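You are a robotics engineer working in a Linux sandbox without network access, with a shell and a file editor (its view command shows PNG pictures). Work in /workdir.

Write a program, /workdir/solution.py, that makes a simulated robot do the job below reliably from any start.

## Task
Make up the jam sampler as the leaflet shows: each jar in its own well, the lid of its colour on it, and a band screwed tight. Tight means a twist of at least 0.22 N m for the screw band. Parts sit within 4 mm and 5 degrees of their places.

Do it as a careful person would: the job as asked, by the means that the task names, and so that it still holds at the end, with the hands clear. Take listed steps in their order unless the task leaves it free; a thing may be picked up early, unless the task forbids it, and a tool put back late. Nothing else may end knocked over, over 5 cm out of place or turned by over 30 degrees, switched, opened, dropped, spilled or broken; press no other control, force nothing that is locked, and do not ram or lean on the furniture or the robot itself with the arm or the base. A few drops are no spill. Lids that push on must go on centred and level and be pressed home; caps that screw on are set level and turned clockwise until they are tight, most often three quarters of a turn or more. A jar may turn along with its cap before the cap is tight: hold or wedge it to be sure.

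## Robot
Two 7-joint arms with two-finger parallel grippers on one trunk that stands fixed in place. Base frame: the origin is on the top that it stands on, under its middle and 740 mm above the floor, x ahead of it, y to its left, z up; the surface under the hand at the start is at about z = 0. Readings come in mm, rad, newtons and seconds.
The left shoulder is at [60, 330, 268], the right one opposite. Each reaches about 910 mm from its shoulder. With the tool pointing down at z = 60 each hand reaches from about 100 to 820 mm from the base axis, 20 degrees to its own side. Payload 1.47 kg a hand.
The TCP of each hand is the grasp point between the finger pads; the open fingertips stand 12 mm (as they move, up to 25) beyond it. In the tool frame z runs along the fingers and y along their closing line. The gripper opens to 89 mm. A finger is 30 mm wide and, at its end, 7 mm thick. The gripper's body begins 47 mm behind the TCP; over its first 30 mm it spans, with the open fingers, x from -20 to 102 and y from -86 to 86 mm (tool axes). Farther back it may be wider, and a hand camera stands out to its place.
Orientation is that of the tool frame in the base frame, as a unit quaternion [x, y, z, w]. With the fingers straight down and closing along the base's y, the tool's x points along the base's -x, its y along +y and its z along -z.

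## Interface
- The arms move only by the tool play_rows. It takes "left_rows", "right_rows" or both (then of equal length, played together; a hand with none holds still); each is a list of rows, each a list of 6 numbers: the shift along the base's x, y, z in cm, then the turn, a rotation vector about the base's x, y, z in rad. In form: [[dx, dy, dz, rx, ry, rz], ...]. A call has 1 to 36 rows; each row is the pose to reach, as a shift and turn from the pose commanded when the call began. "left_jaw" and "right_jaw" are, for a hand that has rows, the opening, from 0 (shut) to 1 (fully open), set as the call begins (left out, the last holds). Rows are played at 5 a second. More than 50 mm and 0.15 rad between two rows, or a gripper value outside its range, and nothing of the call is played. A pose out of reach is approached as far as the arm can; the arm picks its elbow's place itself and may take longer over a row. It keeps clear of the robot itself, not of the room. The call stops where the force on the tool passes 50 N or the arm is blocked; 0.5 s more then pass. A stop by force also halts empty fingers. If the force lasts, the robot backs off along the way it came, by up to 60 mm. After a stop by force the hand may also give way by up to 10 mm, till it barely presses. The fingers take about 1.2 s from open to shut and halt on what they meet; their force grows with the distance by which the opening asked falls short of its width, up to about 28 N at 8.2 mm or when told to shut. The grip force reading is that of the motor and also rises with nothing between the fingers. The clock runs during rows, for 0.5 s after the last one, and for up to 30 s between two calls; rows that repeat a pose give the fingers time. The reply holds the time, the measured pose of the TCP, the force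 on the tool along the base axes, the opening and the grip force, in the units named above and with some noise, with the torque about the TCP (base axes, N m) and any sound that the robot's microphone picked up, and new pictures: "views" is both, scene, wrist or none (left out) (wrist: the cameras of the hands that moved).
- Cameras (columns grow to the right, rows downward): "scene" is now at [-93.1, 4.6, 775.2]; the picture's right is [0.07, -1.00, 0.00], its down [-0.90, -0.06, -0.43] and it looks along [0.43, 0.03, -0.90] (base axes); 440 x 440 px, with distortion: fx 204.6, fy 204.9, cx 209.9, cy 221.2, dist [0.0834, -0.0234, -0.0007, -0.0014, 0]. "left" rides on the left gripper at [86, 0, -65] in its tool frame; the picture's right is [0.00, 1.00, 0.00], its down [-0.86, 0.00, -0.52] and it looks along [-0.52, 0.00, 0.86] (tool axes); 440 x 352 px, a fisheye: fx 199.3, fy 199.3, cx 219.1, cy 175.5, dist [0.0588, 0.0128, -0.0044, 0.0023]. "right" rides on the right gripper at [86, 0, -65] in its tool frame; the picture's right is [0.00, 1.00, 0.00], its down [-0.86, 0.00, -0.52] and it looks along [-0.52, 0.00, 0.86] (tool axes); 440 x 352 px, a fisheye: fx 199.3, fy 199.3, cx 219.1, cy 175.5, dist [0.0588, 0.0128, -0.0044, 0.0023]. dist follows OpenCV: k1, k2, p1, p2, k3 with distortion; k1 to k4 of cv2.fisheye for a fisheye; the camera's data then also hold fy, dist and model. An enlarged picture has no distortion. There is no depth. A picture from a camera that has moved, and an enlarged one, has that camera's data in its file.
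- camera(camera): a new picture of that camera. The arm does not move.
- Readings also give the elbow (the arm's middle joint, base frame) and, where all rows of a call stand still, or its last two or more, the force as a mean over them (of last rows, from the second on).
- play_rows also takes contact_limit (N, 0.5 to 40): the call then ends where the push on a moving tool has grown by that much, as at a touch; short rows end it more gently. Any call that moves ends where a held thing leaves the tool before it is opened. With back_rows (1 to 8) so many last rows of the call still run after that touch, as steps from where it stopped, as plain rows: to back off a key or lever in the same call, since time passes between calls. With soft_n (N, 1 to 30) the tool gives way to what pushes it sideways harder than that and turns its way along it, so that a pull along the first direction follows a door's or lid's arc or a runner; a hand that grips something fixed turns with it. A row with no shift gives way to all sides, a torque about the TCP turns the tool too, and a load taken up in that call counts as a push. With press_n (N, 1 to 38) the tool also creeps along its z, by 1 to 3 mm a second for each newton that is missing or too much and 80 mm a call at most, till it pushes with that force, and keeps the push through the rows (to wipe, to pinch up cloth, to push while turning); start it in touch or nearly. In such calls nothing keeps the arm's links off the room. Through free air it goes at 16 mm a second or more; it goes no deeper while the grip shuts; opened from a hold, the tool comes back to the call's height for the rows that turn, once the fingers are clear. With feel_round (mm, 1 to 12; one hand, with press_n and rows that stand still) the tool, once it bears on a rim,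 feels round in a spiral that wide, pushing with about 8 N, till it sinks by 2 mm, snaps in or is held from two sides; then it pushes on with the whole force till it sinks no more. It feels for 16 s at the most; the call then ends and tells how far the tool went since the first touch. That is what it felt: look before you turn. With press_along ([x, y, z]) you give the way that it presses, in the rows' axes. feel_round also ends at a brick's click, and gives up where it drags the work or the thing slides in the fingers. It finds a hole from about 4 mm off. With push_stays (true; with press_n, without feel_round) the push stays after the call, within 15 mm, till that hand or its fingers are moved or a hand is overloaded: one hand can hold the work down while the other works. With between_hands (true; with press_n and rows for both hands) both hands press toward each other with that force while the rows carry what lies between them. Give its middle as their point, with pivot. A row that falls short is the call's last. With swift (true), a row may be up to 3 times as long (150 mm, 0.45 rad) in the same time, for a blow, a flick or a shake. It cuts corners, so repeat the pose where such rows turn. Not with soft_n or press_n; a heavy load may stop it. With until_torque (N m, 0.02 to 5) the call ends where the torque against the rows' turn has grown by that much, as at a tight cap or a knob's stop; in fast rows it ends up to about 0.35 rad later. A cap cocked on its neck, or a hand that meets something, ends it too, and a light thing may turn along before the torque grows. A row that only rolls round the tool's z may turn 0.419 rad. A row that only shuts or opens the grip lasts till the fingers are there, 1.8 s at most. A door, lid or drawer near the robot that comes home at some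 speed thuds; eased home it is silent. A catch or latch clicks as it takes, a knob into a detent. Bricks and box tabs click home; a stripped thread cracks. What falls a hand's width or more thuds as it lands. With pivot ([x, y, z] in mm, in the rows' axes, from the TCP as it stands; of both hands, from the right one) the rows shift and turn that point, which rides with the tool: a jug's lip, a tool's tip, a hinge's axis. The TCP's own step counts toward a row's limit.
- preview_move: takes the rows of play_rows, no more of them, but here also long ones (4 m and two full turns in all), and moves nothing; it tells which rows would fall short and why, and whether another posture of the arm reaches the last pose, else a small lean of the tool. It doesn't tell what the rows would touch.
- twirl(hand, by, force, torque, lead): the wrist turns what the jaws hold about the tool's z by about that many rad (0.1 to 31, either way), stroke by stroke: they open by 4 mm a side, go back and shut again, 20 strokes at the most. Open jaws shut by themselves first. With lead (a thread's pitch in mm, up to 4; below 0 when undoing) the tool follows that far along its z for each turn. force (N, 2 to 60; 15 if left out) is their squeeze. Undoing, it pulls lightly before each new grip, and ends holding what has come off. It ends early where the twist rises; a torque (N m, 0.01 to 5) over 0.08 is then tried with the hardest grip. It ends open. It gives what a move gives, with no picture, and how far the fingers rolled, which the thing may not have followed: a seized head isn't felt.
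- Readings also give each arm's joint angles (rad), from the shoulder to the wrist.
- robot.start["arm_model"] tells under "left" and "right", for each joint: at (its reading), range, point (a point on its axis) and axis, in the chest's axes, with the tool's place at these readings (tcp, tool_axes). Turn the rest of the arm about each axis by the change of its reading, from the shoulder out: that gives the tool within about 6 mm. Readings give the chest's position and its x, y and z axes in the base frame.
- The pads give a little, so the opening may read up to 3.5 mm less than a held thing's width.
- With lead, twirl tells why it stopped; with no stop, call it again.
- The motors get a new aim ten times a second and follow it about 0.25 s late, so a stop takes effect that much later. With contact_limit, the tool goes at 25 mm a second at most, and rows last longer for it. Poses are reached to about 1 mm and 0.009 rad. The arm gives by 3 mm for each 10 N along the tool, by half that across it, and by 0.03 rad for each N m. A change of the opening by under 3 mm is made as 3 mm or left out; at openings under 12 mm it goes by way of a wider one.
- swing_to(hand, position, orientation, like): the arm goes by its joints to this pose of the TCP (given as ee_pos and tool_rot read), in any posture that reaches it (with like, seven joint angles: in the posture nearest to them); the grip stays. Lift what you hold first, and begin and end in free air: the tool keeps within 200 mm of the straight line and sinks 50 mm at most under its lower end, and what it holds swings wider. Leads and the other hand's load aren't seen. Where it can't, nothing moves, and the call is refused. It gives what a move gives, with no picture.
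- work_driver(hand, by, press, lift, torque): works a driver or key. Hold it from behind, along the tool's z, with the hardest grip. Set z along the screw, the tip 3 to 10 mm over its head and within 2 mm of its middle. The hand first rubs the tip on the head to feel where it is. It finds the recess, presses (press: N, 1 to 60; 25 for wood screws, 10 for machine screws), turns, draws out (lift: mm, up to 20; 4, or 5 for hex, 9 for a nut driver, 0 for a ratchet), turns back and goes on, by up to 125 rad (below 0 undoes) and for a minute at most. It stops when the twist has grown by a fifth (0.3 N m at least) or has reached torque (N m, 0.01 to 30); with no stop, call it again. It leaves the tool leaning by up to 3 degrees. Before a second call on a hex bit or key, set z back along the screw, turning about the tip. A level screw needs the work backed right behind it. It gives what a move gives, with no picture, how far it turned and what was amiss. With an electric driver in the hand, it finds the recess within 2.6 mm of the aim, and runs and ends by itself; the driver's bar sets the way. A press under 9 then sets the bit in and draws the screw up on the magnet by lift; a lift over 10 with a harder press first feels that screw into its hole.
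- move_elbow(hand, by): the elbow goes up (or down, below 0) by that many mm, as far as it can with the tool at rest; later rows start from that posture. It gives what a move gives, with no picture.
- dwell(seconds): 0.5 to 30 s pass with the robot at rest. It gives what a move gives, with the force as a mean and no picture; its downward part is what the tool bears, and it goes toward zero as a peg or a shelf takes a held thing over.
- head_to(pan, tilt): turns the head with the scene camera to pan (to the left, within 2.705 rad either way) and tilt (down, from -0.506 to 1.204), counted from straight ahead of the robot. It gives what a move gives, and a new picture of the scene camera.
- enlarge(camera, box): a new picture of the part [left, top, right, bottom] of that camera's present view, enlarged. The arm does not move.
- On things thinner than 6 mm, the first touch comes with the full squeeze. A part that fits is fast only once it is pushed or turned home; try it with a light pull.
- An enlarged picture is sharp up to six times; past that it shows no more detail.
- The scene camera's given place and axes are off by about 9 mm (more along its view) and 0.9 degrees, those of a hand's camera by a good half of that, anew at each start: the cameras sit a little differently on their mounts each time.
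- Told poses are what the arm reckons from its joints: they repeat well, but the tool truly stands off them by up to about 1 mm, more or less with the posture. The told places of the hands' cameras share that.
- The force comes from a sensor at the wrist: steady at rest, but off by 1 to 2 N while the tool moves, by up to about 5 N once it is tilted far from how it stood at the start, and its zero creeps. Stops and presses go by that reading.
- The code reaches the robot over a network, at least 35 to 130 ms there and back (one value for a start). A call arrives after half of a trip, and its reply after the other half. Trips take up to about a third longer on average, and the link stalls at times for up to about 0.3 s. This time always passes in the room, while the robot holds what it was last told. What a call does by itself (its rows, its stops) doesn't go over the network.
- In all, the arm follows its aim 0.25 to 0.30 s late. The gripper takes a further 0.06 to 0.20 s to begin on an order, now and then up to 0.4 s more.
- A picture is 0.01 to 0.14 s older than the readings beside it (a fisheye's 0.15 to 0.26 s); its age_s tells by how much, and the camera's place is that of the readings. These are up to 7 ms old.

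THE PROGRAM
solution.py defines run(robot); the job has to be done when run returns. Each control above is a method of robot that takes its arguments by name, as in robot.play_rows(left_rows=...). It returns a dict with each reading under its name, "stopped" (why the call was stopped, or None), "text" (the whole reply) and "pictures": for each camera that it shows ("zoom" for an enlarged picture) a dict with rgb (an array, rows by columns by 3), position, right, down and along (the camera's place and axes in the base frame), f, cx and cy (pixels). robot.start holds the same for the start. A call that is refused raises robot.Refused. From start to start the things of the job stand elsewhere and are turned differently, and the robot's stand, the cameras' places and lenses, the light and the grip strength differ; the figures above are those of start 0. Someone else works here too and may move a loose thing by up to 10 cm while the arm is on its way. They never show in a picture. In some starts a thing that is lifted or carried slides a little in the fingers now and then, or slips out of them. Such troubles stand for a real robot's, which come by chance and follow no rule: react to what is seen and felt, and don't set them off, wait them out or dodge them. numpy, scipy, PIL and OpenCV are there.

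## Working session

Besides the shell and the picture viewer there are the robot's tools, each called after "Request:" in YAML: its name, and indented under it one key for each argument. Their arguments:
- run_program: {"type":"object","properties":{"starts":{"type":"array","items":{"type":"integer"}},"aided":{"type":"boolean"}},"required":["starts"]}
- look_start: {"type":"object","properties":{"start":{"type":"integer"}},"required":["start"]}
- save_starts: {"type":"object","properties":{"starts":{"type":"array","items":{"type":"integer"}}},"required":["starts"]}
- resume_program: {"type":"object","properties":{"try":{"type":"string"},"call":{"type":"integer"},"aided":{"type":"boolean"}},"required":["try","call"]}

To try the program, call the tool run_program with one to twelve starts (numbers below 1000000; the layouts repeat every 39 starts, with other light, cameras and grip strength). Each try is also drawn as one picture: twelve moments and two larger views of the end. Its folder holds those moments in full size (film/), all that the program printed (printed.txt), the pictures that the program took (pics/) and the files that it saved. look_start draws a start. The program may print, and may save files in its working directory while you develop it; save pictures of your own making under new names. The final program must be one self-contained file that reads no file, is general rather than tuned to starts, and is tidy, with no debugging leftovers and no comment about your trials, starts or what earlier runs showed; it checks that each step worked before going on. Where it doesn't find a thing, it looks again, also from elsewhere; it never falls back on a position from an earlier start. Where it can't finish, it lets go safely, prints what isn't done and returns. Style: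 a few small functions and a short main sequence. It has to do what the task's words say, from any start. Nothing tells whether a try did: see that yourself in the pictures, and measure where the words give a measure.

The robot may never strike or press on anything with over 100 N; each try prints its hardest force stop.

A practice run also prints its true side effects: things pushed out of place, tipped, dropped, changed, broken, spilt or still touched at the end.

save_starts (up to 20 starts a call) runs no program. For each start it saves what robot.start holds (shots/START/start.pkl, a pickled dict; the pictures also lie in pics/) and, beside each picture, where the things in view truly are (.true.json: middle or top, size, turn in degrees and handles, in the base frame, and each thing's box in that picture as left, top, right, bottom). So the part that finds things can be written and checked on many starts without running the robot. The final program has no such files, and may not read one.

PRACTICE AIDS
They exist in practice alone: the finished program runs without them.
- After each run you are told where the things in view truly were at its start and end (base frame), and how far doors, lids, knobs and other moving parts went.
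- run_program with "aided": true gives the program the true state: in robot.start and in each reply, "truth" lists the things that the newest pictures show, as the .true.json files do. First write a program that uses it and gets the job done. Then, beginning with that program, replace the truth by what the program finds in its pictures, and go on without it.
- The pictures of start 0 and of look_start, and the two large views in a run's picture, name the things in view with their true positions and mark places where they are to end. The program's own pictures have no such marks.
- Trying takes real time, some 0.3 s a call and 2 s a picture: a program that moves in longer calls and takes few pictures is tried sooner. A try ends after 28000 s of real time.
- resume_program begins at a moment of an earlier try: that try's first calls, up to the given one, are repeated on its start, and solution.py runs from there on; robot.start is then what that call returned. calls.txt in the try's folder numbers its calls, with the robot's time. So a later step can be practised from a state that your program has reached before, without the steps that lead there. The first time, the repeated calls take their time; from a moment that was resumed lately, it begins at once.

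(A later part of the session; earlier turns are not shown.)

```bash
cd /workdir; wc -l dev/src/*.py; cat dev/build.sh; cat dev/src/a_head.py dev/src/b_geom.py dev/src/c_view.py
```

```text
   39 dev/src/a_head.py
  146 dev/src/b_geom.py
  121 dev/src/c_view.py
  170 dev/src/d_find.py
  163 dev/src/e_plan.py
  158 dev/src/f_arms.py
  112 dev/src/g_eyes.py
  362 dev/src/h_job.py
 1271 total
#!/bin/bash
# build.sh final | build.sh [extra files]   (lines ending in #dbg are left out of the final build)
cd /workdir
if [ "$1" = final ]; then cat dev/src/*.py | grep -v '#dbg$' > solution.py; else cat dev/src/*.py dev/dbg.py "$@" > solution.py; fi
python3 -m py_compile solution.py && wc -l solution.py
"""Makes up the jam sampler: jars into their wells, lids on, bands on and tight.

Lengths are in mm, angles in rad. A pose is [x, y, z, azimuth, lean]: the TCP, the compass
direction of the hand's camera, and how far the wrist leans over in that direction.
"""
from collections import namedtuple
from contextlib import suppress
from functools import partial
from itertools import combinations, product

import cv2
import numpy as np
from scipy.optimize import least_squares
from scipy.spatial.transform import Rotation

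HANDS = ("left", "right")
OTHER = {"left": "right", "right": "left"}
SIDE = {"left": 1, "right": -1}
SHOULDER = {hand: np.array([60.0, 330.0 * SIDE[hand], 268.0]) for hand in HANDS}
FULL_OPENING = 89.0
FINGERTIP = 22.5
WRIST = 247.0
UP = np.array([0.0, 0.0, 1.0])

COLOURS = ("red", "purple", "orange", "green")
WELL_X = dict(zip(COLOURS, (-129.0, -43.0, 43.0, 129.0)))
WELL_Y, WELL_RADIUS, LABEL_Y, CADDY_TOP = 14.0, 29.0, -38.0, 28.0

# grip: depth of the fingertips under the top; start_top, end_top: height of the top before and after placing
Kind = namedtuple("Kind", "name radius height grip opening start_top end_top")
JAR = Kind("jar", 28.0, 70.0, 34.5, 74.0, 70.0, 82.0)
LID = Kind("lid", 25.0, 4.0, 5.5, 66.0, 24.0, 84.0)
BAND = Kind("band", 28.0, 14.0, 11.2, 70.0, 14.0, 85.0)


class GiveUp(Exception):
    """A step cannot be finished."""


# ---------------------------------------------------------------- geometry

def wrap(angle):
    return (angle + np.pi) % (2 * np.pi) - np.pi


def heading(angle):
    """Level unit vectors in the given compass directions."""
    angle = np.asarray(angle, float)
    return np.stack([np.cos(angle), np.sin(angle), np.zeros_like(angle)], -1)


def from_frame(frame, points):
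    """Base coordinates of points given in the level frame (x, y, yaw)."""
    axes = np.array([heading(frame[2]), heading(frame[2] + np.pi / 2), UP])
    return np.asarray(points) @ axes + [frame[0], frame[1], 0]


def to_frame(frame, points):
    return from_frame((0, 0, -frame[2]), points - [frame[0], frame[1], 0])


def tool_axes(poses):
    out, lean = heading(poses[..., 3]), poses[..., 4:5]
    x = np.cos(lean) * out - np.sin(lean) * UP
    z = -np.sin(lean) * out - np.cos(lean) * UP
    return np.stack([x, np.cross(z, x), z], -1)


def wrist_offset(hand, poses):
    """The wrist as seen from the shoulder."""
    return poses[..., :3] - WRIST * tool_axes(poses)[..., 2] - SHOULDER[hand]


def bearing(hand, poses):
    offset = wrist_offset(hand, poses)
    return np.arctan2(offset[..., 1], offset[..., 0])


def shifted(poses, shift):
    poses = np.array(poses, float)
    poses[..., :3] += shift
    return poses


def at_height(poses, z):
    poses = np.array(poses, float)
    poses[..., 2] = z
    return poses


def backed_off(poses, distance=70):
    return shifted(poses, -distance * tool_axes(poses)[..., 2])


def grip_poses(hand, point, azimuths, lean):
    """Poses whose pads close on the upright line through point, their lowest corners level with it."""
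    poses = np.array([[0, 0, 0, azimuth, lean] for azimuth in azimuths], float)
    across = np.clip(24 * np.sin(lean), -15, 15)
    rise = (15 - abs(across)) * abs(np.sin(lean))
    poses[:, :3] = point + rise * UP - tool_axes(poses) @ [across, 0, FINGERTIP]
    poses[:, 3] = bearing(hand, poses) + wrap(poses[:, 3] - bearing(hand, poses))
    return poses


def sweep(hand, start, end, step=42.0, turn=0.135):
    """Poses from start to end, eased at both ends, with the wrist on an arc round its shoulder."""
    ends = np.array([start, end])
    radii, bearings = np.linalg.norm(wrist_offset(hand, ends)[:, :2], axis=1), bearing(hand, ends)

    def between(shares):
        poses = start + shares[:, None] * (end - start)
        arc = np.interp(shares, [0, 1], radii)[:, None] * heading(np.interp(shares, [0, 1], bearings))
        poses[:, :2] += (arc - wrist_offset(hand, poses))[:, :2]
        return poses

    pace = np.diff(between(np.linspace(0, 1, 21)), axis=0) * 20
    count = int(max(np.linalg.norm(pace[:, :3], axis=1).max() / step, np.linalg.norm(pace[0, 3:]) / turn)) + 1
    return between(np.append((np.arange(count) + 0.5) / count, 1))


def path(hand, corners):
    """Poses through all corners, after the first."""
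    kept = [corners[0]]
    for corner in corners[1:-1]:
        if min(np.abs((corner - near) * [1, 1, 1, 100, 100]).max() for near in (kept[-1], corners[-1])) > 3:
            kept.append(corner)
    return np.vstack([sweep(hand, *leg) for leg in zip(kept, kept[1:] + corners[-1:])])


def forearm(hand, poses):
    """Points along the forearm, from the wrist to an elbow that stands straight up."""
    outward = heading(bearing(hand, poses))
    end = wrist_offset(hand, poses) - 76 * outward
    span = np.linalg.norm(end, axis=-1, keepdims=True)
    pitch = np.arcsin(end[:, 2:] / span) + np.arccos(np.clip((span**2 + 298**2 - 351**2) / (2 * 298 * span), -1, 1))
    elbow = 298 * (np.cos(pitch) * outward + np.sin(pitch) * UP)
    return SHOULDER[hand] + np.linspace(end, elbow, 6, axis=1)


def arm_balls(hand, poses, opening):
    """Centres and radii of balls that fill the fingers, gripper, camera, wrist and forearm."""
    y = opening / 2
    finger = [(x, y + 4, z, 4.5) for x in (-10.5, 10.5) for z in (17, 10, 3, -4, -11)]
    finger += [(0, y + 6, 2, 7), (0, y + 13, -18, 14), (0, y + 22, -40, 17), (0, y / 2 + 30, -66, 20), (0, 20, -70, 23)]
    body = [(0, 0, -115, 48), (-46, 0, -105, 30), (90, 0, -75, 24), (60, 0, -115, 26),
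            (0, 0, -160, 45), (0, 0, -205, 45), (0, 0, -WRIST, 55)]
    balls = np.vstack([finger, np.multiply(finger, [1, -1, 1, 1]), body])
    centres = poses[:, None, :3] + np.einsum("nij,kj->nki", tool_axes(poses), balls[:, :3])
    return np.concatenate([centres, forearm(hand, poses)], 1), np.append(balls[:, 3], [52, 55, 60, 65, 70, 75])


def arms_gap(hand, poses, other_pose):
    """For each pose of one arm, its distance from the other arm."""
    centres, radii = arm_balls(hand, poses, 66)
    others = arm_balls(OTHER[hand], other_pose[None], 66)[0][0]
    return (np.linalg.norm(centres[:, :, None] - others, axis=-1) - radii[:, None] - radii).min((1, 2))


def post_gap(points, x, y, radius, top):
    """Distance of points from an upright cylinder."""
    side, over = np.hypot(points[..., 0] - x, points[..., 1] - y) - radius, points[..., 2] - top
    return np.hypot(np.maximum(side, 0), np.maximum(over, 0)) + np.minimum(np.maximum(side, over), 0)


def caddy_gap(points, caddy):
    return (np.abs(to_frame(caddy, points)) - [178, 54, CADDY_TOP]).max(-1)


def leaflet_gap(points, leaflet):
    x, y, z = np.moveaxis(to_frame(leaflet, points), -1, 0)
    return np.maximum.reduce([np.abs(x) - 210, 0.5 * z - 0.866 * (y + 96), z - 265])


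def neighbours_gap(points, lane):
    """Distance of points from the back of the table outside this job's lane, where other jobs have their tall things."""
    x, y, z = np.moveaxis(points, -1, 0)
    return np.maximum.reduce([np.minimum(y - min(lane), max(lane) - y), 480 - x, z - 320])


def robot_gap(points):
    """Distance of points from the camera mast and the arms' columns."""
    posts = [(0, 0, 50, 60), (30, 0, 30, 103), (-25, 0, 28, 800), (60, 330, 63, 330), (60, -330, 63, 330)]
    return np.minimum.reduce([post_gap(points, *post) for post in posts])


# ---------------------------------------------------------------- cameras

# hue and its tolerance in degrees, then the saturations from which a tint begins to count and counts fully
TINTS = {"red": (-2, 16, 0.12, 0.3), "purple": (-75, 40, 0.06, 0.18), "orange": (29, 11, 0.3, 0.55),
         "green": (120, 35, 0.1, 0.25), "gold": (49, 16, 0.12, 0.27)}


def grid(*axes):
    return np.stack(np.meshgrid(*axes, indexing="ij"), -1).reshape(-1, len(axes)).astype(float)


def ramp(values, low, high):
    return np.clip((values - low) / (high - low), 0, 1)


class View:
    """A picture with its camera's place; error is how that camera sits off on its mount, grey its colour cast."""

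    def __init__(self, picture, error=np.zeros(6), grey=None):
        self.picture = picture
        self.set_error(error)
        self.rgb = cv2.GaussianBlur(picture["rgb"].astype(np.float32), (0, 0), 0.7)
        self.grey = self.table_grey() if grey is None else grey
        self.rgb /= np.float32(110 * self.grey)
        hue, saturation, value = cv2.split(cv2.cvtColor(self.rgb, cv2.COLOR_RGB2HSV))
        saturation = saturation * value / (value + 0.1)
        self.tints = {name: ramp(np.abs((hue - middle + 180) % 360 - 180), width, 0.6 * width) * ramp(saturation, low, high)
                      for name, (middle, width, low, high) in TINTS.items()}
        self.tints.update(any=ramp(saturation, 0.15, 0.35), pale=np.log(self.rgb.min(-1) + 0.1),
                          bright=np.log(self.rgb[..., :2].min(-1) + 0.1))

    def set_error(self, error):
        told = np.array([self.picture[name] for name in ("right", "down", "along")], float).T
        self.origin = np.array(self.picture["position"], float) + told @ error[:3]
        self.axes = told @ Rotation.from_rotvec(error[3:]).as_matrix()

    def table_grey(self):
        colours = self.sample(grid(np.arange(50, 650, 12), np.arange(-600, 600, 12), [0]))
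        colours = colours[colours.min(1) > np.maximum(25, 0.65 * colours.max(1))]
        return np.median(colours / colours.mean(1, keepdims=True), 0) if len(colours) else np.ones(3)

    def project(self, points):
        lens = self.picture
        x, y, z = np.moveaxis((points - self.origin) @ self.axes, -1, 0)
        if lens.get("model") == "fisheye":
            off_axis = np.maximum(np.hypot(x, y), 1e-9)
            angle = np.arctan2(off_axis, z)
            scale = angle * np.polyval([*lens["dist"][::-1], 1], angle**2) / off_axis
        else:
            scale = 1 / np.maximum(z, 1e-3)
            if "dist" in lens:
                square = np.minimum((x * x + y * y) * scale**2, 3)
                scale = scale * (1 + lens["dist"][0] * square + lens["dist"][1] * square**2)
        return np.stack([lens["cx"] + lens["f"] * x * scale, lens["cy"] + lens.get("fy", lens["f"]) * y * scale], -1)

    def lookup(self, pixels, image=None):
        """The picture's values at pixels; 0 outside it."""
        image = self.rgb if image is None else image
        flat = pixels.astype(np.float32).reshape(-1, 2)
        padded = np.pad(flat, ((0, 1024 - len(flat) % 1024), (0, 0))).reshape(-1, 1024, 2)
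        values = cv2.remap(image, padded, None, cv2.INTER_LINEAR).reshape(-1, *image.shape[2:])
        return values[:len(flat)].reshape(*pixels.shape[:-1], *image.shape[2:])

    def sample(self, points, image=None):
        return self.lookup(self.project(points), image)

    def crossings(self, dashes):
        """The pixel of each dash in space, and the picture's direction across it."""
        ends = self.project(dashes)
        across = (ends[..., 1, ::-1] - ends[..., 0, ::-1]) * [1, -1]
        return ends[..., 0, :], across / np.linalg.norm(across, axis=-1, keepdims=True)

    def contrast(self, pixels, across):
        before, after = self.lookup(pixels - across), self.lookup(pixels + across)
        return np.linalg.norm(after - before, axis=-1) * (np.minimum(before, after).max(-1) > 0.05)

    def best_place(self, dashes, places):
        """The place at which the dashes lie on the most edges."""
        pixels, across = self.crossings(places[:, None, None] + dashes)
        width = max(0.7 * self.picture["f"] / np.linalg.norm(places[0] - self.origin), 1)
        return places[np.tanh(4 * self.contrast(pixels, width * across)).sum(1).argmax()]

    def snap(self, dashes, reach):
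        """For dashes in space: the pixel of the clearest edge within reach, and the mm per pixel across it (0 if none)."""
        pixels, across = self.crossings(dashes)
        size = np.linalg.norm(dashes[:, 0] - self.origin, axis=1, keepdims=True) / self.picture["f"]
        steps = np.linspace(-1, 1, 41)
        trials = pixels[:, None] + (across * np.maximum(reach / size, 2))[:, None] * steps[:, None]
        contrast = self.contrast(trials, (across * np.maximum(0.4 / size, 1))[:, None]) * (1 - 0.4 * steps**2)
        best = contrast.argmax(1)
        clear = (contrast.max(1) > 0.04) & (np.abs(steps[best]) < 1)
        return trials[np.arange(len(best)), best], across * size * clear[:, None]


def fit_edges(views, outline, start, spread, reaches):
    """The figures near start for which outline(figures, view) lies on edges, and the share of it that does."""
    def misfit(figures):
        gaps = [((view.project(outline(figures, view)[:, 0]) - pixels) * across).sum(1)
                for view, (pixels, across) in zip(views, edges)]
        return np.concatenate(gaps)

    def residuals(offsets):
        gaps = misfit(start + offsets * spread) / (reach / 5)
        return np.append(np.sign(gaps) * np.sqrt(np.log1p(gaps**2)), offsets)

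    offsets = np.zeros(len(start))
    for reach in reaches:
        edges = [view.snap(outline(start + offsets * spread, view), reach) for view in views]
        offsets = least_squares(residuals, offsets, method="lm", ftol=1e-4).x
    seen = np.concatenate([across.any(1) for _, across in edges])
    return start + offsets * spread, np.mean(seen & (np.abs(misfit(start + offsets * spread)) < reach / 3))


def best_frame(score, xs, ys, yaws):
    """The level frame (x, y, yaw) with the highest score(places, yaw), and that score."""
    places = grid(xs, ys, [0])
    scores = np.array([score(places[:, None], yaw) for yaw in yaws])
    i, j = np.unravel_index(scores.argmax(), scores.shape)
    return np.append(places[j, :2], yaws[i]), scores.max()
```

```bash
cd /workdir; cat dev/src/d_find.py dev/src/e_plan.py
```

```text
# ---------------------------------------------------------------- finding things

def find_leaflet(view):
    """The frame of the leaflet, a pale sheet that leans back, and how clear its outline is."""
    def outline(margin):
        half, low, high = 210 + margin, -margin / 306, 1 + margin / 306
        points = np.vstack([grid(np.linspace(-190, 190, 9), [low, high]), grid([-half, half], np.linspace(0.07, 0.93, 6))])
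        return np.column_stack([points[:, 0], 153 * points[:, 1] - 96, 265 * points[:, 1]])

    def score(places, yaw):
        inner, outer = (view.sample(places + from_frame((0, 0, yaw), outline(margin)), pale) for margin in (-9, 9))
        return np.tanh((inner - outer) / (0.1 * (inner + outer) + 1e-3)).mean(1)

    pale = np.maximum(2 * view.rgb.min(-1) - view.rgb.max(-1), 0)
    return best_frame(score, np.arange(480, 760, 7), np.arange(-450, 450, 7), np.radians(np.arange(-117, -62, 3)))


def find_caddy(view, near=None, filled=()):
    """The rough frame of the caddy, by its row of coloured labels or the jars in it, and how well they match."""
    def score(places, yaw):
        return np.mean([np.sqrt(view.sample(places + from_frame((0, 0, yaw), marks[colour][:count]), soft[colour]).mean(1))
                        for colour in COLOURS], 0)

    label, jar = grid([0, -36, -18, 18, 36], [LABEL_Y], [CADDY_TOP]), grid([0, -16, 16], [WELL_Y, WELL_Y - 16, WELL_Y + 16], [76])
    marks = {colour: (jar if colour in filled else label) + [x, 0, 0] for colour, x in WELL_X.items()}
    soft = {colour: cv2.GaussianBlur(view.tints[colour], (0, 0), 8 * view.picture["f"] / view.origin[2]) for colour in COLOURS}
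    if near is None:
        count = 1
        near = best_frame(score, np.arange(100, 650, 14), np.arange(-450, 450, 14), np.radians(np.arange(0, 360, 6)))[0]
    count = None
    for span in (30, 5):
        steps = np.linspace(-span, span, 13)
        near, match = best_frame(score, near[0] + steps, near[1] + steps, near[2] + steps / 300)
    return near, match


def circle_dashes(centre, radius, angles):
    return centre + radius * heading(angles[:, None] + [0, 0.01])


def caddy_outline(caddy):
    """Dashes along the rims of the wells and the ends of the labels."""
    label = grid([-39, 39], LABEL_Y + np.linspace(-8, 8, 5), [0])[:, None] + [[0, 0, 0], [0, 1, 0]]
    well = circle_dashes([0, WELL_Y, 0], WELL_RADIUS, np.radians(np.arange(0, 360, 12)))
    return from_frame(caddy, np.concatenate([np.concatenate([well, label]) + [x, 0, CADDY_TOP] for x in WELL_X.values()]))


def fit_mount(views, caddy, depth):
    """The quality of a fit, the caddy's frame and the camera's error, starting from a camera that is this far off along its view."""
    def outline(figures, view):
        view.set_error(figures[3:])
        return caddy_outline(figures[:3])

    def rough_pixels(view):
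        view.set_error(start[3:])
        return view.project(caddy_outline(find_caddy(view, caddy)[0])[::9, 0])

    def rough_misfit(offsets):
        gaps = [view.project(outline(start + offsets * spread, view)[::9, 0]) - pixels for view, pixels in zip(views, rough)]
        return np.append(np.ravel(gaps) / 6, offsets)

    start, spread = np.append(caddy, [0, 0, depth, 0, 0, 0]), np.array([30, 30, 0.1, 4, 4, 0.1, 0.008, 0.008, 0.008])
    rough = [rough_pixels(view) for view in views]
    start = start + least_squares(rough_misfit, np.zeros(9)).x * spread
    spread[5] = 7
    figures, quality = fit_edges(views, outline, start, spread, (6, 4, 3, 2))
    return quality, figures[:3], figures[3:]


def calibrate(views, caddy):
    """The best fit of a hand camera's mount to its views of the caddy from several sides."""
    fits = []
    for depth in (0, 8, -8, 16, -16, 24, -24):
        fits.append(fit_mount(views, caddy, depth))
        if fits[-1][0] > 0.85:
            break
    return max(fits, key=lambda fit: fit[0])


def toward_camera(view, points):
    offset = view.origin - points
    return np.arctan2(offset[..., 1], offset[..., 0])


def find_well(view, well, reach):
    """The middle of the well's rim within reach of its expected place, or None."""
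    dashes = circle_dashes(0, WELL_RADIUS, toward_camera(view, well) + np.linspace(-2.1, 2.1, 48))
    start = view.best_place(dashes[::2], around(well, reach, 0.8))
    middle, quality = fit_edges([view], lambda place, _: place + dashes, start, np.array([2, 2, 0.01]), (2.5, 1.5))
    print("well", middle - well, "%.2f" % quality)  #dbg
    return middle if quality > 0.5 else None


def likeness(view, kind, colour, tops):
    """How much the picture looks like that part with its top at each of these places, from 0 to 1."""
    def share(tint, radius, depth=0, angles=np.arange(12) * np.pi / 6):
        ring = radius * heading(toward_camera(view, tops)[:, None] + angles)
        return view.sample(tops[:, None] + ring - depth * UP, view.tints[tint]).mean(1)

    if kind is BAND:
        middle = share(colour, 10) if colour else 1 - share("any", 10)
        signs = [share("gold", 22.5), share("gold", 26), middle, 1 - share("gold", 36, 7)]
    elif kind is LID:
        rim = share("gold", 22.5) + ramp(share("bright", 22.5) - np.maximum(share("bright", 15), share("bright", 30)), 0, 0.4)
        signs = [share(colour, 7), share(colour, 16)**2, ramp(rim, 0, 0.8), ramp(share("any", 23), 0, 0.5), 1 - share("gold", 31)]
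    else:
        front, flanks = np.linspace(-0.8, 0.8, 7), np.array([-1.7, -1.3, 1.3, 1.7])
        shoulder, label, foot = (share("pale", 28, depth, front) for depth in (17, 37, 59))
        signs = [ramp(share(colour, 28, 17, front), 0, 0.6), ramp(share(colour, 10, 4), -0.2, 0.7),
                 ramp(label - shoulder, 0, 0.5), ramp(label - foot, -0.1, 0.3), ramp(share("pale", 24, 2) - shoulder, 0.1, 0.5),
                 1 - share(colour, 37, 20, flanks), ramp(share("any", 24, 2), 1.1, 0.6)]
    return np.prod(signs, 0)


def sightings(view, kind, colour, tops, count):
    """The parts seen at these places, the likeliest first."""
    scores, parts = likeness(view, kind, colour, tops), []
    while len(parts) < count and scores.max(initial=0) > 0.3:
        near = np.linalg.norm(tops - tops[scores.argmax()], axis=1) < 45
        top = np.average(tops[near], 0, scores[near]**4)
        parts.append(Part(kind, colour, top, score=scores.max() * (1 - np.linalg.norm(top - view.origin) / 2000)))
        scores[near] = 0
    return parts


def around(point, reach, step, heights=(0,)):
    steps = np.arange(-reach, reach + step / 2, step)
    return point + grid(steps, steps, heights)


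# circular edges that a camera sees: radius, depth under the top, and the arc, counted from the side that faces it
EDGES = {JAR: [(28, 24, -1.1, 1.1), (28, 46, -1.1, 1.1), (21.1, -0.6, -1.5, 1.5), (24.4, -0.6, 1.7, 4.6)],
         LID: [(20, -0.6, -1.5, 1.5), (20, -0.6, 1.6, 4.7), (24.9, -0.6, 1.2, 5.1)],
         BAND: [(20.7, -0.6, -1.8, 1.8), (27.6, -0.6, -1.5, 1.5), (27.6, -0.6, 1.6, 4.7)]}


def measure(view, part, tops, rise=0.01, tilt=1e-4):
    """The part with its edges fitted to the picture, from the best of these places; rise and tilt: how far they may be off."""
    def tipped(figures):
        return Rotation.from_rotvec([-figures[4], figures[3], 0]).as_matrix()

    def outline(figures, _=None):
        return figures[:3] + dashes @ tipped(figures).T

    facing = toward_camera(view, part.top)
    dashes = np.concatenate([circle_dashes(-depth * UP, radius, facing + np.linspace(first, last, 24))
                             for radius, depth, first, last in EDGES[part.kind]])
    start = np.append(view.best_place(outline(np.append([0, 0, 0], part.axis[:2]))[::2], tops), part.axis[:2])
    figures, quality = fit_edges([view], outline, start, np.array([2, 2, rise, tilt, tilt]), (2.5, 1.2, 1.2))
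    return Part(part.kind, part.colour, figures[:3], tipped(figures)[:, 2], quality)


def locate(view, part, reach, heights=(0,), **freedom):
    """The part as a close picture shows it within reach of its expected place, or None."""
    tops = around(part.top, reach, 0.8, heights)
    scores = likeness(view, part.kind, part.colour, tops)
    found = scores.max() > 0.15 and measure(view, part, tops[scores > 0.2 * scores.max()], **freedom)
    print("locate", part.kind.name, part.colour, part.top, "%.2f" % scores.max(), found and "%s %s %.2f %s" % (found.top - part.top, np.degrees(found.axis[:2]), found.score, truth(found)) or truth(part))  #dbg
    return found if found and found.score > 0.6 else None


def find_place(view, table, colour, reach):
    """The middle of a well, by its rim or by what was last put there; None if that is not seen within reach."""
    kind = table.filled.get(colour)
    if kind is None:
        return find_well(view, table.well(colour), reach)
    seen = locate(view, Part(kind, colour, table.well(colour, kind.end_top)), reach)
    return seen and seen.top


# ---------------------------------------------------------------- planning

CRUISE = 175.0
AZIMUTHS = np.radians(np.arange(0, 360, 10))
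STROKE = 0.18
Plan = namedtuple("Plan", "cost hand pose second")


class Part:
    """A jar, lid or band: top is the middle of its upper face, axis that face's normal."""

    def __init__(self, kind, colour, top, axis=UP, score=0.0):
        self.kind, self.colour, self.top, self.axis, self.score = kind, colour, np.array(top, float), axis, score


class Table:
    """Where things stand, as last seen."""

    def __init__(self):
        self.caddy = self.leaflet = None
        self.loose, self.clutter, self.lane = [], [], []
        self.filled = {}  # for each colour, the kind of part that was last put at its well

    def enter(self, part):
        """Notes a sighting, unless a better one of the same part is known."""
        twins = [known for known in self.loose if (known.kind, known.colour) == (part.kind, part.colour)
                 and (part.colour or np.linalg.norm(known.top - part.top) < 45)]
        if all(part.score > known.score for known in twins):
            self.loose = [known for known in self.loose if known not in twins] + [part]

    def well(self, colour, z=CADDY_TOP):
        return from_frame(self.caddy, [WELL_X[colour], WELL_Y, z])

    def jar_posts(self):
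        return [(*self.well(colour)[:2], JAR.radius, kind.end_top) for colour, kind in self.filled.items()]

    def clearance(self, hand, poses, opening, but=None):
        """For each pose, the arm's distance from the things on the table, leaving out what stands at the place but."""
        centres, radii = arm_balls(hand, poses, opening)
        posts = [(*part.top[:2], part.kind.radius, part.top[2]) for part in self.loose] + self.clutter + self.jar_posts()
        gaps = [post_gap(centres, *post) for post in posts if but is None or np.hypot(*(but[:2] - post[:2])) > 15]
        gaps += [caddy_gap(centres, self.caddy), leaflet_gap(centres, self.leaflet) - 15, neighbours_gap(centres, self.lane),
                 np.where(radii > 15, centres[..., 2] - 15, np.inf)]
        return (np.minimum.reduce(gaps) - radii).min(1)

    def room(self, hand, poses, opening, but=None):
        """For each pose, how much is to spare: from the things on the table, from the robot itself and in the arm's reach."""
        centres, radii = arm_balls(hand, poses, opening)
        body = np.minimum(robot_gap(centres), post_gap(centres, *SHOULDER[OTHER[hand]][:2], 120, 500)) - radii
        reach = np.linalg.norm(wrist_offset(hand, poses), axis=1)
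        roll = np.abs(poses[:, 3] - bearing(hand, poses))
        return np.minimum.reduce([self.clearance(hand, poses, opening, but), body.min(1),
                                  (reach - 190) / 3, (705 - reach) / 2, (2.9 - roll) * 50])

    def free_spot(self, hand):
        """A pose just over the clearest patch of the table between the arms."""
        poses = grid(np.arange(180, 460, 20), np.arange(-260, 261, 20), [25], [0], [0])
        room = np.minimum.reduce([self.room(hand, poses + [0, 0, 0, roll, 0], 66) for roll in (-1, 0, 1)])
        return poses[(room - np.abs(poses[:, 1]) / 100).argmax()]


def crowding(room):
    """Cost of having little room."""
    return np.exp(np.minimum(2 - room / 5, 20))


def shortlist(plans, count=6):
    """The best few of these plans that differ from one another."""
    chosen = []
    for plan in sorted(plans, key=lambda plan: plan.cost):
        if plan.cost < 60 and len(chosen) < count and all(
                plan.hand != other.hand or np.abs((plan.pose - other.pose)[3:] * [1, 2]).max() > 0.4 for other in chosen):
            chosen.append(plan)
    return chosen


def in_turn(plans, attempt):
    """The plans, led by another of the good ones at each attempt."""
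    first = attempt % max(sum(plan.cost < plans[0].cost + 3 for plan in plans), 1)
    return plans[first:] + plans[:first]


def ranked_grips(table, hand, point, lean, opening, roll=0.0):
    """Plans for gripping at point, the best first."""
    poses = grip_poses(hand, point, AZIMUTHS, lean)
    room = np.minimum(table.room(hand, poses, opening, point), table.room(hand, at_height(poses, CRUISE), opening))
    costs = crowding(room) + 0.3 * np.abs(poses[:, 3] - bearing(hand, poses) - roll)
    return [Plan(costs[i], hand, poses[i], None) for i in np.argsort(costs)]


def transfer_plans(table, part, target, busy_hand):
    """Plans for bringing part to target: a pose to pick it and a second one to place it."""
    kind, plans = part.kind, []
    for hand, lean in product(HANDS, np.radians([0, 15, -15, 28, -28, 38])):
        place = ranked_grips(table, hand, target - kind.grip * UP, lean, kind.opening)[0]
        cost = place.cost + 5 * abs(lean) + 0.5 * (hand != busy_hand) + np.linalg.norm(part.top - SHOULDER[hand]) / 150
        plans += [Plan(cost + pick.cost, hand, pick.pose, place.pose)
                  for pick in ranked_grips(table, hand, part.top - kind.grip * UP, lean, kind.opening)]
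    return shortlist(plans)


def leaning_grips(table, hand, point, leans, shallow):
    """Poses all round a jar at a well and their costs; shallow ones reach only just past its middle."""
    poses = np.vstack([grip_poses(hand, point, table.caddy[2] + AZIMUTHS, lean) for lean in np.radians(leans)])
    lean = poses[:, 4:]
    poses = shifted(poses, shallow * np.sign(lean) * (23 * np.cos(lean) - 2.5) * heading(poses[:, 3]))
    room = np.minimum.reduce([table.room(hand, backed_off(poses, distance), 66, point) for distance in (6, 35, 70)])
    stretch = np.abs(np.linalg.norm(wrist_offset(hand, poses), axis=1) - 420) / 300
    return poses, crowding(room) + stretch + np.abs(lean[:, 0] - 0.1) + 100 * (room < 3)


def tightening_plans(table, top):
    """Plans for two hands that lean apart: the turning hand's pose on the band and, second, the other one's on the jar."""
    plans = []
    for hand in HANDS:
        turns, turn_costs = leaning_grips(table, hand, top - BAND.grip * UP, (28, 35, 42, 48, -35, -42, -48, -55), False)
        holds, hold_costs = leaning_grips(table, OTHER[hand], at_height(top, 32), (44, 50, -48, -54, -60), True)
        skews = np.abs(wrap(turns[:, 3:4] - holds[:, 3] + np.pi * (turns[:, 4:] * holds[:, 4] > 0)))
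        costs = turn_costs[:, None] + hold_costs + 3 * skews
        costs[skews > 2 * (np.abs(turns[:, 4:]) + np.abs(holds[:, 4]) - 1.47)] = np.inf
        for i, j in zip(*np.unravel_index(np.argsort(costs, axis=None)[:400], costs.shape)):
            way_in = np.linspace(holds[j], backed_off(holds[j], 50), 3)
            gap = arms_gap(OTHER[hand], way_in, turns[i]).min()
            if gap > 4.5:
                plans.append(Plan(costs[i, j] + crowding(2 * gap - 10), hand, turns[i] + [0, 0, 0, STROKE / 2, 0], holds[j]))
    return shortlist(plans, 12)


def screwing_plans(table, top, busy_hand):
    """Plans for long clockwise strokes round the band's axis: from a pose to a second one."""
    plans = []
    for hand, lean in product(HANDS, np.radians([0, 15, 28])):
        poses = grip_poses(hand, top - BAND.grip * UP, AZIMUTHS, lean)
        poses = poses[np.argsort(poses[:, 3])]
        room = np.minimum(table.room(hand, poses, 66, top), table.room(hand, at_height(poses, CRUISE), 66))
        for last, first in combinations(range(len(poses)), 2):
            strokes = 7.5 / (poses[first, 3] - poses[last, 3])
            cost = np.ceil(strokes) + strokes / 4 + crowding(room[last:first + 1].min()) + 2 * (hand != busy_hand) + 5 * lean
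            if strokes > 1.7:
                plans.append(Plan(cost, hand, poses[first], poses[last]))
    return shortlist(plans)


def routes(table, hand, start, goal, other_pose):
    """Corners of clear ways from start to goal, the best first: straight over, drawn in to the shoulder, or high."""
    def drawn_in(pose, radius, leaning):
        wrist, pose = wrist_offset(hand, pose), pose * [1, 1, 1, 1, leaning]
        return shifted(pose, at_height(wrist * min(radius / np.hypot(*wrist[:2]), 1) - wrist_offset(hand, pose), 0))

    ways = {}
    for z, tuck in product((CRUISE, 340), [(700, True), (420, True), (300, True), (320, False)]):
        first, last = (at_height(pose, max(pose[2], z)) for pose in (start, goal))
        second, third = drawn_in(first, *tuck), drawn_in(last, *tuck)
        for corners in ([first, second, third, last], [first, third, last], [first, second, last]):
            poses = path(hand, [start, *corners, goal])
            aloft = poses[poses[:, 2] >= CRUISE - 1]
            gap = np.minimum(table.clearance(hand, aloft, 74) - 12, arms_gap(hand, aloft, other_pose))
            if gap.min() > min(0, gap[0] - 1, gap[-1] - 1):
                cost = crowding(np.minimum(gap, table.room(hand, aloft, 74))).sum() / 3 + len(poses) / 20
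                ways[round(cost, 2)] = [*corners, goal]
    return [ways[cost] for cost in sorted(ways)]
```

```bash
cd /workdir; cat dev/src/f_arms.py dev/src/g_eyes.py
```

```text
# ---------------------------------------------------------------- moving

PARKED_JOINTS = [-0.5, -0.4, -0.65, 2.05, -0.2, 1.4, 0.2]


def lookout(hand, outward, reach):
    """A pose high over everything on the table, the arm swung outward by that angle."""
    azimuth = outward * SIDE[hand]
    return np.array([*at_height(SHOULDER[hand] + reach * heading(azimuth), 320), azimuth, 0])


def parking_pose(hand):
    return lookout(hand, 1.25, 400)


class Arms:
    """The robot's two arms, moved by poses."""

    def __init__(self, robot, table):
        self.robot, self.table, self.now = robot, table, robot.start
        self.busy = "right"

    def call(self, control, **arguments):
        """Uses one of the robot's controls and keeps its readings; true if it was stopped or refused."""
        try:
            self.now = getattr(self.robot, control)(**arguments)
        except self.robot.Refused:
            return True
        return bool(self.now["stopped"])

    def read(self, hand, name):
        return np.array(self.now[f"{hand}_{name}"], float)

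    def axes(self, hand):
        return Rotation.from_quat(self.read(hand, "tool_rot")).as_matrix()

    def pose(self, hand):
        """The measured pose, its azimuth wound as the last joint is."""
        axes = self.axes(hand)
        angles = np.arctan2(axes[0, 1], -axes[1, 1]), np.arctan2(-axes[2, 0], -axes[2, 2])
        pose = np.append(self.read(hand, "ee_pos"), angles)
        middle = bearing(hand, pose) + 0.3 * SIDE[hand] * self.read(hand, "joint angles")[6]
        pose[3] = middle + wrap(pose[3] - middle)
        return pose

    def rows(self, hand, poses):
        turns = Rotation.from_matrix(tool_axes(poses) @ self.axes(hand).T).as_rotvec()
        for before, turn in zip(turns, turns[1:]):
            if np.linalg.norm(turn - before) > np.pi:
                turn *= 1 - 2 * np.pi / np.linalg.norm(turn)
        return np.hstack([(poses[:, :3] - self.read(hand, "ee_pos")) / 10, turns])

    def play(self, hand, rows, opening=None, **options):
        """Plays rows; true if something stopped them."""
        options[f"{hand}_rows"] = np.asarray(rows, float).tolist()
        if opening is not None:
            options[f"{hand}_jaw"] = opening / FULL_OPENING
        return self.call("play_rows", **options)

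    def set_jaws(self, hand, opening):
        """Opens or shuts the jaws; returns the width they reached."""
        self.play(hand, np.zeros((1, 6)), opening)
        return self.read(hand, "width")

    def twist(self, hand, centre):
        """The torque that the hand feels about the upright line through centre, in N m."""
        lever = (self.read(hand, "ee_pos") - centre) / 1000
        return self.read(hand, "wrist_torque")[2] + np.cross(lever, self.read(hand, "contact_force"))[2]

    def turn(self, hand, centre, angle, step, **options):
        """Turns the hand clockwise about the upright line through centre; true if something stopped it."""
        rows = np.outer(np.linspace(0, angle, int(angle / step) + 2)[1:], [0, 0, 0, 0, 0, -1])
        return self.play(hand, rows, pivot=(centre - self.read(hand, "ee_pos")).tolist(), **options)

    def roll(self, hand, angle):
        """Rolls the hand about its fingers' direction; true if something stopped it."""
        angles = angle * ramp(np.arange(1, 11), 0, 8)
        return self.play(hand, np.outer(angles, [0, 0, 0, *self.axes(hand)[:, 2]]))

    def reaches(self, ways):
        """Whether the hands, one after the other, can go through the corners given for each."""
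        paths = {hand: np.vstack([self.pose(hand), path(hand, [self.pose(hand), *corners])]) for hand, corners in ways.items()}
        progress = np.linspace(0, len(paths), min(sum(map(len, paths.values())), 37))[1:]
        rows = {f"{hand}_rows": self.rows(hand, poses[np.int32(ramp(progress, i, i + 1) * (len(poses) - 0.5))]).tolist()
                for i, (hand, poses) in enumerate(paths.items())}
        try:
            return "fall short" not in self.robot.preview_move(**rows)["text"]
        except self.robot.Refused:
            return False

    def can_meet(self, hand, turn, hold):
        """Whether one hand can come down to the pose turn, and the other one then move in to the pose hold."""
        other = OTHER[hand]
        firsts = routes(self.table, hand, self.pose(hand), turn, self.pose(other))[:1]
        seconds = routes(self.table, other, self.pose(other), backed_off(hold), turn)[:2]
        return any(self.reaches({hand: first, other: [*second, hold]}) for first, second in product(firsts, seconds))

    def move(self, hand, *corners, opening=None):
        """Moves through free air and settles; true if it arrived."""
        poses = np.vstack([path(hand, [self.pose(hand), *corners]), corners[-1], corners[-1]])
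        for first in range(0, len(poses), 36):
            leg = poses[first:first + 36]
            if self.play(hand, self.rows(hand, leg), opening) or np.linalg.norm(self.pose(hand)[:3] - leg[-1, :3]) > 7:
                return False
        return True

    def feel(self, hand, goal, start=None, limit=3.0, step=4.5):
        """Creeps to goal, by way of start; true if it touched something."""
        start = self.pose(hand) if start is None else start
        count = int(np.clip(np.linalg.norm((goal - start) / [step, step, step, 0.1, 0.1]), 2, 35))
        return self.play(hand, self.rows(hand, np.linspace(start, goal, count + 1)), contact_limit=limit)

    def rise(self, hand, z):
        pose = self.pose(hand)
        return pose[2] > z or self.move(hand, at_height(pose, z))

    def travel(self, hand, goal, then=(), opening=None):
        """Goes to goal over the things on the table, if it can go on from there to the poses in then."""
        joints = self.read(hand, "joint angles")
        if abs(np.sin(joints[1]) * np.sin(joints[2])) > 0.35:
            self.call("move_elbow", hand=hand, by=200)
        for corners in routes(self.table, hand, self.pose(hand), goal, self.pose(OTHER[hand]))[:6]:
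            if self.reaches({hand: [*corners, *then]}):
                return self.move(hand, *corners, opening=opening)
        return False

    def park(self, hand):
        """Takes the arm aside, if need be after a step away from the robot's body, and untwists it there."""
        def parked():
            return np.linalg.norm(self.pose(hand) - goal) < 20

        goal = parking_pose(hand)
        if not parked() and not self.travel(hand, goal) and self.rise(hand, CRUISE - 25):
            if self.pose(hand)[0] < 250:
                self.move(hand, shifted(self.pose(hand), [80, 0, 20]))
            if not self.travel(hand, goal):
                self.rise(hand, 340)
        if self.pose(hand)[2] > 290 and np.abs(self.read(hand, "joint angles") - PARKED_JOINTS).max() > 0.5:
            self.call("swing_to", hand=hand, position=goal[:3].tolist(), like=PARKED_JOINTS,
                      orientation=Rotation.from_matrix(tool_axes(goal)).as_quat().tolist())
        if not parked():
            raise GiveUp(f"the {hand} arm cannot get out of the way")

    def send(self, hand, goal, then=(), opening=None):
        """Clears the table for this empty hand and takes it to goal, if need be from a fresh posture."""
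        self.park(OTHER[hand])
        self.busy = hand
        if np.abs(self.read(hand, "joint angles")[[2, 4]]).max() < 1.4 and self.travel(hand, goal, then, opening):
            return True
        self.park(hand)
        return self.travel(hand, goal, then, opening)

    def stand_back(self):
        """Parks both arms by a high way, before anything on the table is known."""
        for hand in sorted(HANDS, key=lambda hand: -SIDE[hand] * self.pose(hand)[1]):
            self.move(hand, at_height(self.pose(hand), 320), parking_pose(hand))


# ---------------------------------------------------------------- looking

LOOKOUTS = [(1.25, 400), (0.6, 330), (0.15, 480), (-0.45, 480), (-0.95, 290)]
SORTS = [(kind, colour) for kind in (JAR, LID) for colour in COLOURS] + [(BAND, None)]


class Eyes:
    """The cameras, and what they tell about the table."""

    def __init__(self, robot, arms, table):
        self.robot, self.arms, self.table = robot, arms, table
        self.error, self.quality, self.grey = dict.fromkeys(HANDS, np.zeros(6)), dict.fromkeys(HANDS, 0.0), {}
        self.at_start = {hand: (View(robot.start["pictures"][hand]), arms.read(hand, "ee_pos"), arms.axes(hand))
                         for hand in HANDS}

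    def scene(self, pan=0.0):
        return View(self.robot.head_to(pan=pan, tilt=1.1)["pictures"]["scene"])

    def wide(self, hand):
        view = View(self.robot.camera(camera=hand)["pictures"][hand], self.error[hand], self.grey.get(hand))
        self.grey[hand] = view.grey
        return view

    def close(self, hand, *points, margin=45):
        """An enlarged picture of the points and the margin round them."""
        self.arms.call("dwell", seconds=0.5)
        view, position, axes = self.at_start[hand]
        rims = np.vstack([point + margin * heading(AZIMUTHS) for point in points])
        pixels = view.project(position + (rims - self.arms.read(hand, "ee_pos")) @ self.arms.axes(hand) @ axes.T)
        half = min(np.ptp(pixels, axis=0).max() / 2, 140)
        middle = np.clip((pixels.min(0) + pixels.max(0)) / 2, half, np.array(view.rgb.shape[1::-1]) - half)
        reply = self.robot.enlarge(camera=hand, box=[int(edge) for edge in (*(middle - half), *(middle + half))])
        return View(reply["pictures"]["zoom"], self.error[hand], self.grey[hand])

    def notice(self, view):
        """Enters the loose parts that a wide picture shows on the table, and lids or bands that fell on the caddy."""
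        table = self.table
        places = around(at_height(view.origin, 0), 1.4 * view.origin[2], 3)
        places = places[(leaflet_gap(places, table.leaflet) > 15) & (robot_gap(places) > 15)
                        & (np.abs(places[:, 1] - table.leaflet[1]) < 650)]
        places[caddy_gap(places, table.caddy) < 0, 2] = CADDY_TOP
        for post in table.jar_posts():
            sight_lines = np.linspace(places, places + (view.origin - places) / 5, 4)
            places = places[post_gap(sight_lines, *post).min(0) > 15]
        margin = caddy_gap(places, table.caddy)
        for kind, colour in SORTS:
            if colour not in table.filled or table.filled[colour].end_top < kind.end_top:
                tops = (places[margin > 20] if kind is JAR else places) + kind.start_top * UP
                tinted = cv2.dilate(view.tints[colour or "gold"], np.ones((7, 7)))
                tops = tops[view.sample(tops + [0 if colour else 24, 0, 0], tinted) > 0.3]
                for part in sightings(view, kind, colour, tops, 1 if colour else 4):
                    table.enter(part)

    def tour(self, hand, attempt=0):
        """Wide pictures from high over this hand's side of the table, from other places at each attempt."""
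        self.arms.park(OTHER[hand])
        self.arms.park(hand)
        poses = [lookout(hand, outward + 0.15 * np.sin(2 * attempt), reach + 35 * (attempt % 3)) for outward, reach in LOOKOUTS]
        return [self.wide(hand) for pose in poses if self.arms.move(hand, pose, opening=FULL_OPENING)]

    def over_caddy(self, hand, z, roll=0.0):
        """Takes the hand over the caddy's middle, or as near as it reaches; true if it got there."""
        offset = self.table.caddy[:2] - SHOULDER[hand][:2]
        point = SHOULDER[hand] + np.clip(np.linalg.norm(offset), 240, 640) * heading(np.arctan2(offset[1], offset[0]))
        return self.arms.travel(hand, ranked_grips(self.table, hand, at_height(point, z), 0.0, FULL_OPENING, roll)[0].pose)

    def calibrate(self, hand):
        """Looks at the caddy from three sides to learn its place and how the hand's camera is mounted."""
        middle = from_frame(self.table.caddy, [0, 0, CADDY_TOP])
        views = [self.close(hand, middle, margin=180) for z, roll in ((240, 0.0), (120, 1.6), (120, -1.6))
                 if self.over_caddy(hand, z, roll)]
        if len(views) > 1:
            quality, caddy, error = calibrate(views, self.table.caddy)
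            print("calibrated", hand, caddy, error[:3], np.degrees(error[3:]), "%.2f" % quality); ERR[hand] = (error, self.grey[hand])  #dbg
            if quality > max(self.quality[hand], 0.6):
                self.table.caddy, self.error[hand], self.quality[hand] = caddy, error, quality

    def follow_caddy(self, hand):
        """Looks for the caddy anew; notes its place if the wells at both ends bear that out."""
        table, known = self.table, self.table.caddy
        self.over_caddy(hand, 240)
        table.caddy = find_caddy(self.wide(hand), None, table.filled)[0]
        red, green = (find_place(self.close(hand, table.well(colour, 60), margin=85), table, colour, 30) for colour in ("red", "green"))
        print("follow", table.caddy - known, red, green)  #dbg
        table.caddy = known
        if red is not None and green is not None and abs(np.hypot(*(green - red)[:2]) - 2 * WELL_X["green"]) < 6:
            yaw = np.arctan2(green[1] - red[1], green[0] - red[0])
            table.caddy = np.append(((red + green) / 2 - WELL_Y * heading(yaw + np.pi / 2))[:2], yaw)

    def survey(self, attempt):
        """Looks for the loose parts all over the table."""
        for hand in HANDS:
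            for view in self.tour(hand, attempt):
                self.notice(view)

    def first_survey(self):
        """Finds the leaflet, the caddy and the loose parts, and calibrates the hands' cameras on the way."""
        table, overview = self.table, self.scene()
        table.leaflet = find_leaflet(overview)[0]
        table.lane = [table.leaflet[1] - 480, table.leaflet[1] + 480]
        for attempt, hand in product(range(2), HANDS):
            if self.quality[hand] < 0.75:
                views = self.tour(hand, attempt)
                table.caddy = max((find_caddy(view) for view in [overview, *views[-2:]]), key=lambda found: found[1])[0]
                self.calibrate(hand)
                for view in views:
                    view.set_error(self.error[hand])
                    self.notice(view)
        if not all(self.quality.values()):
            raise GiveUp("the caddy was not found")
```

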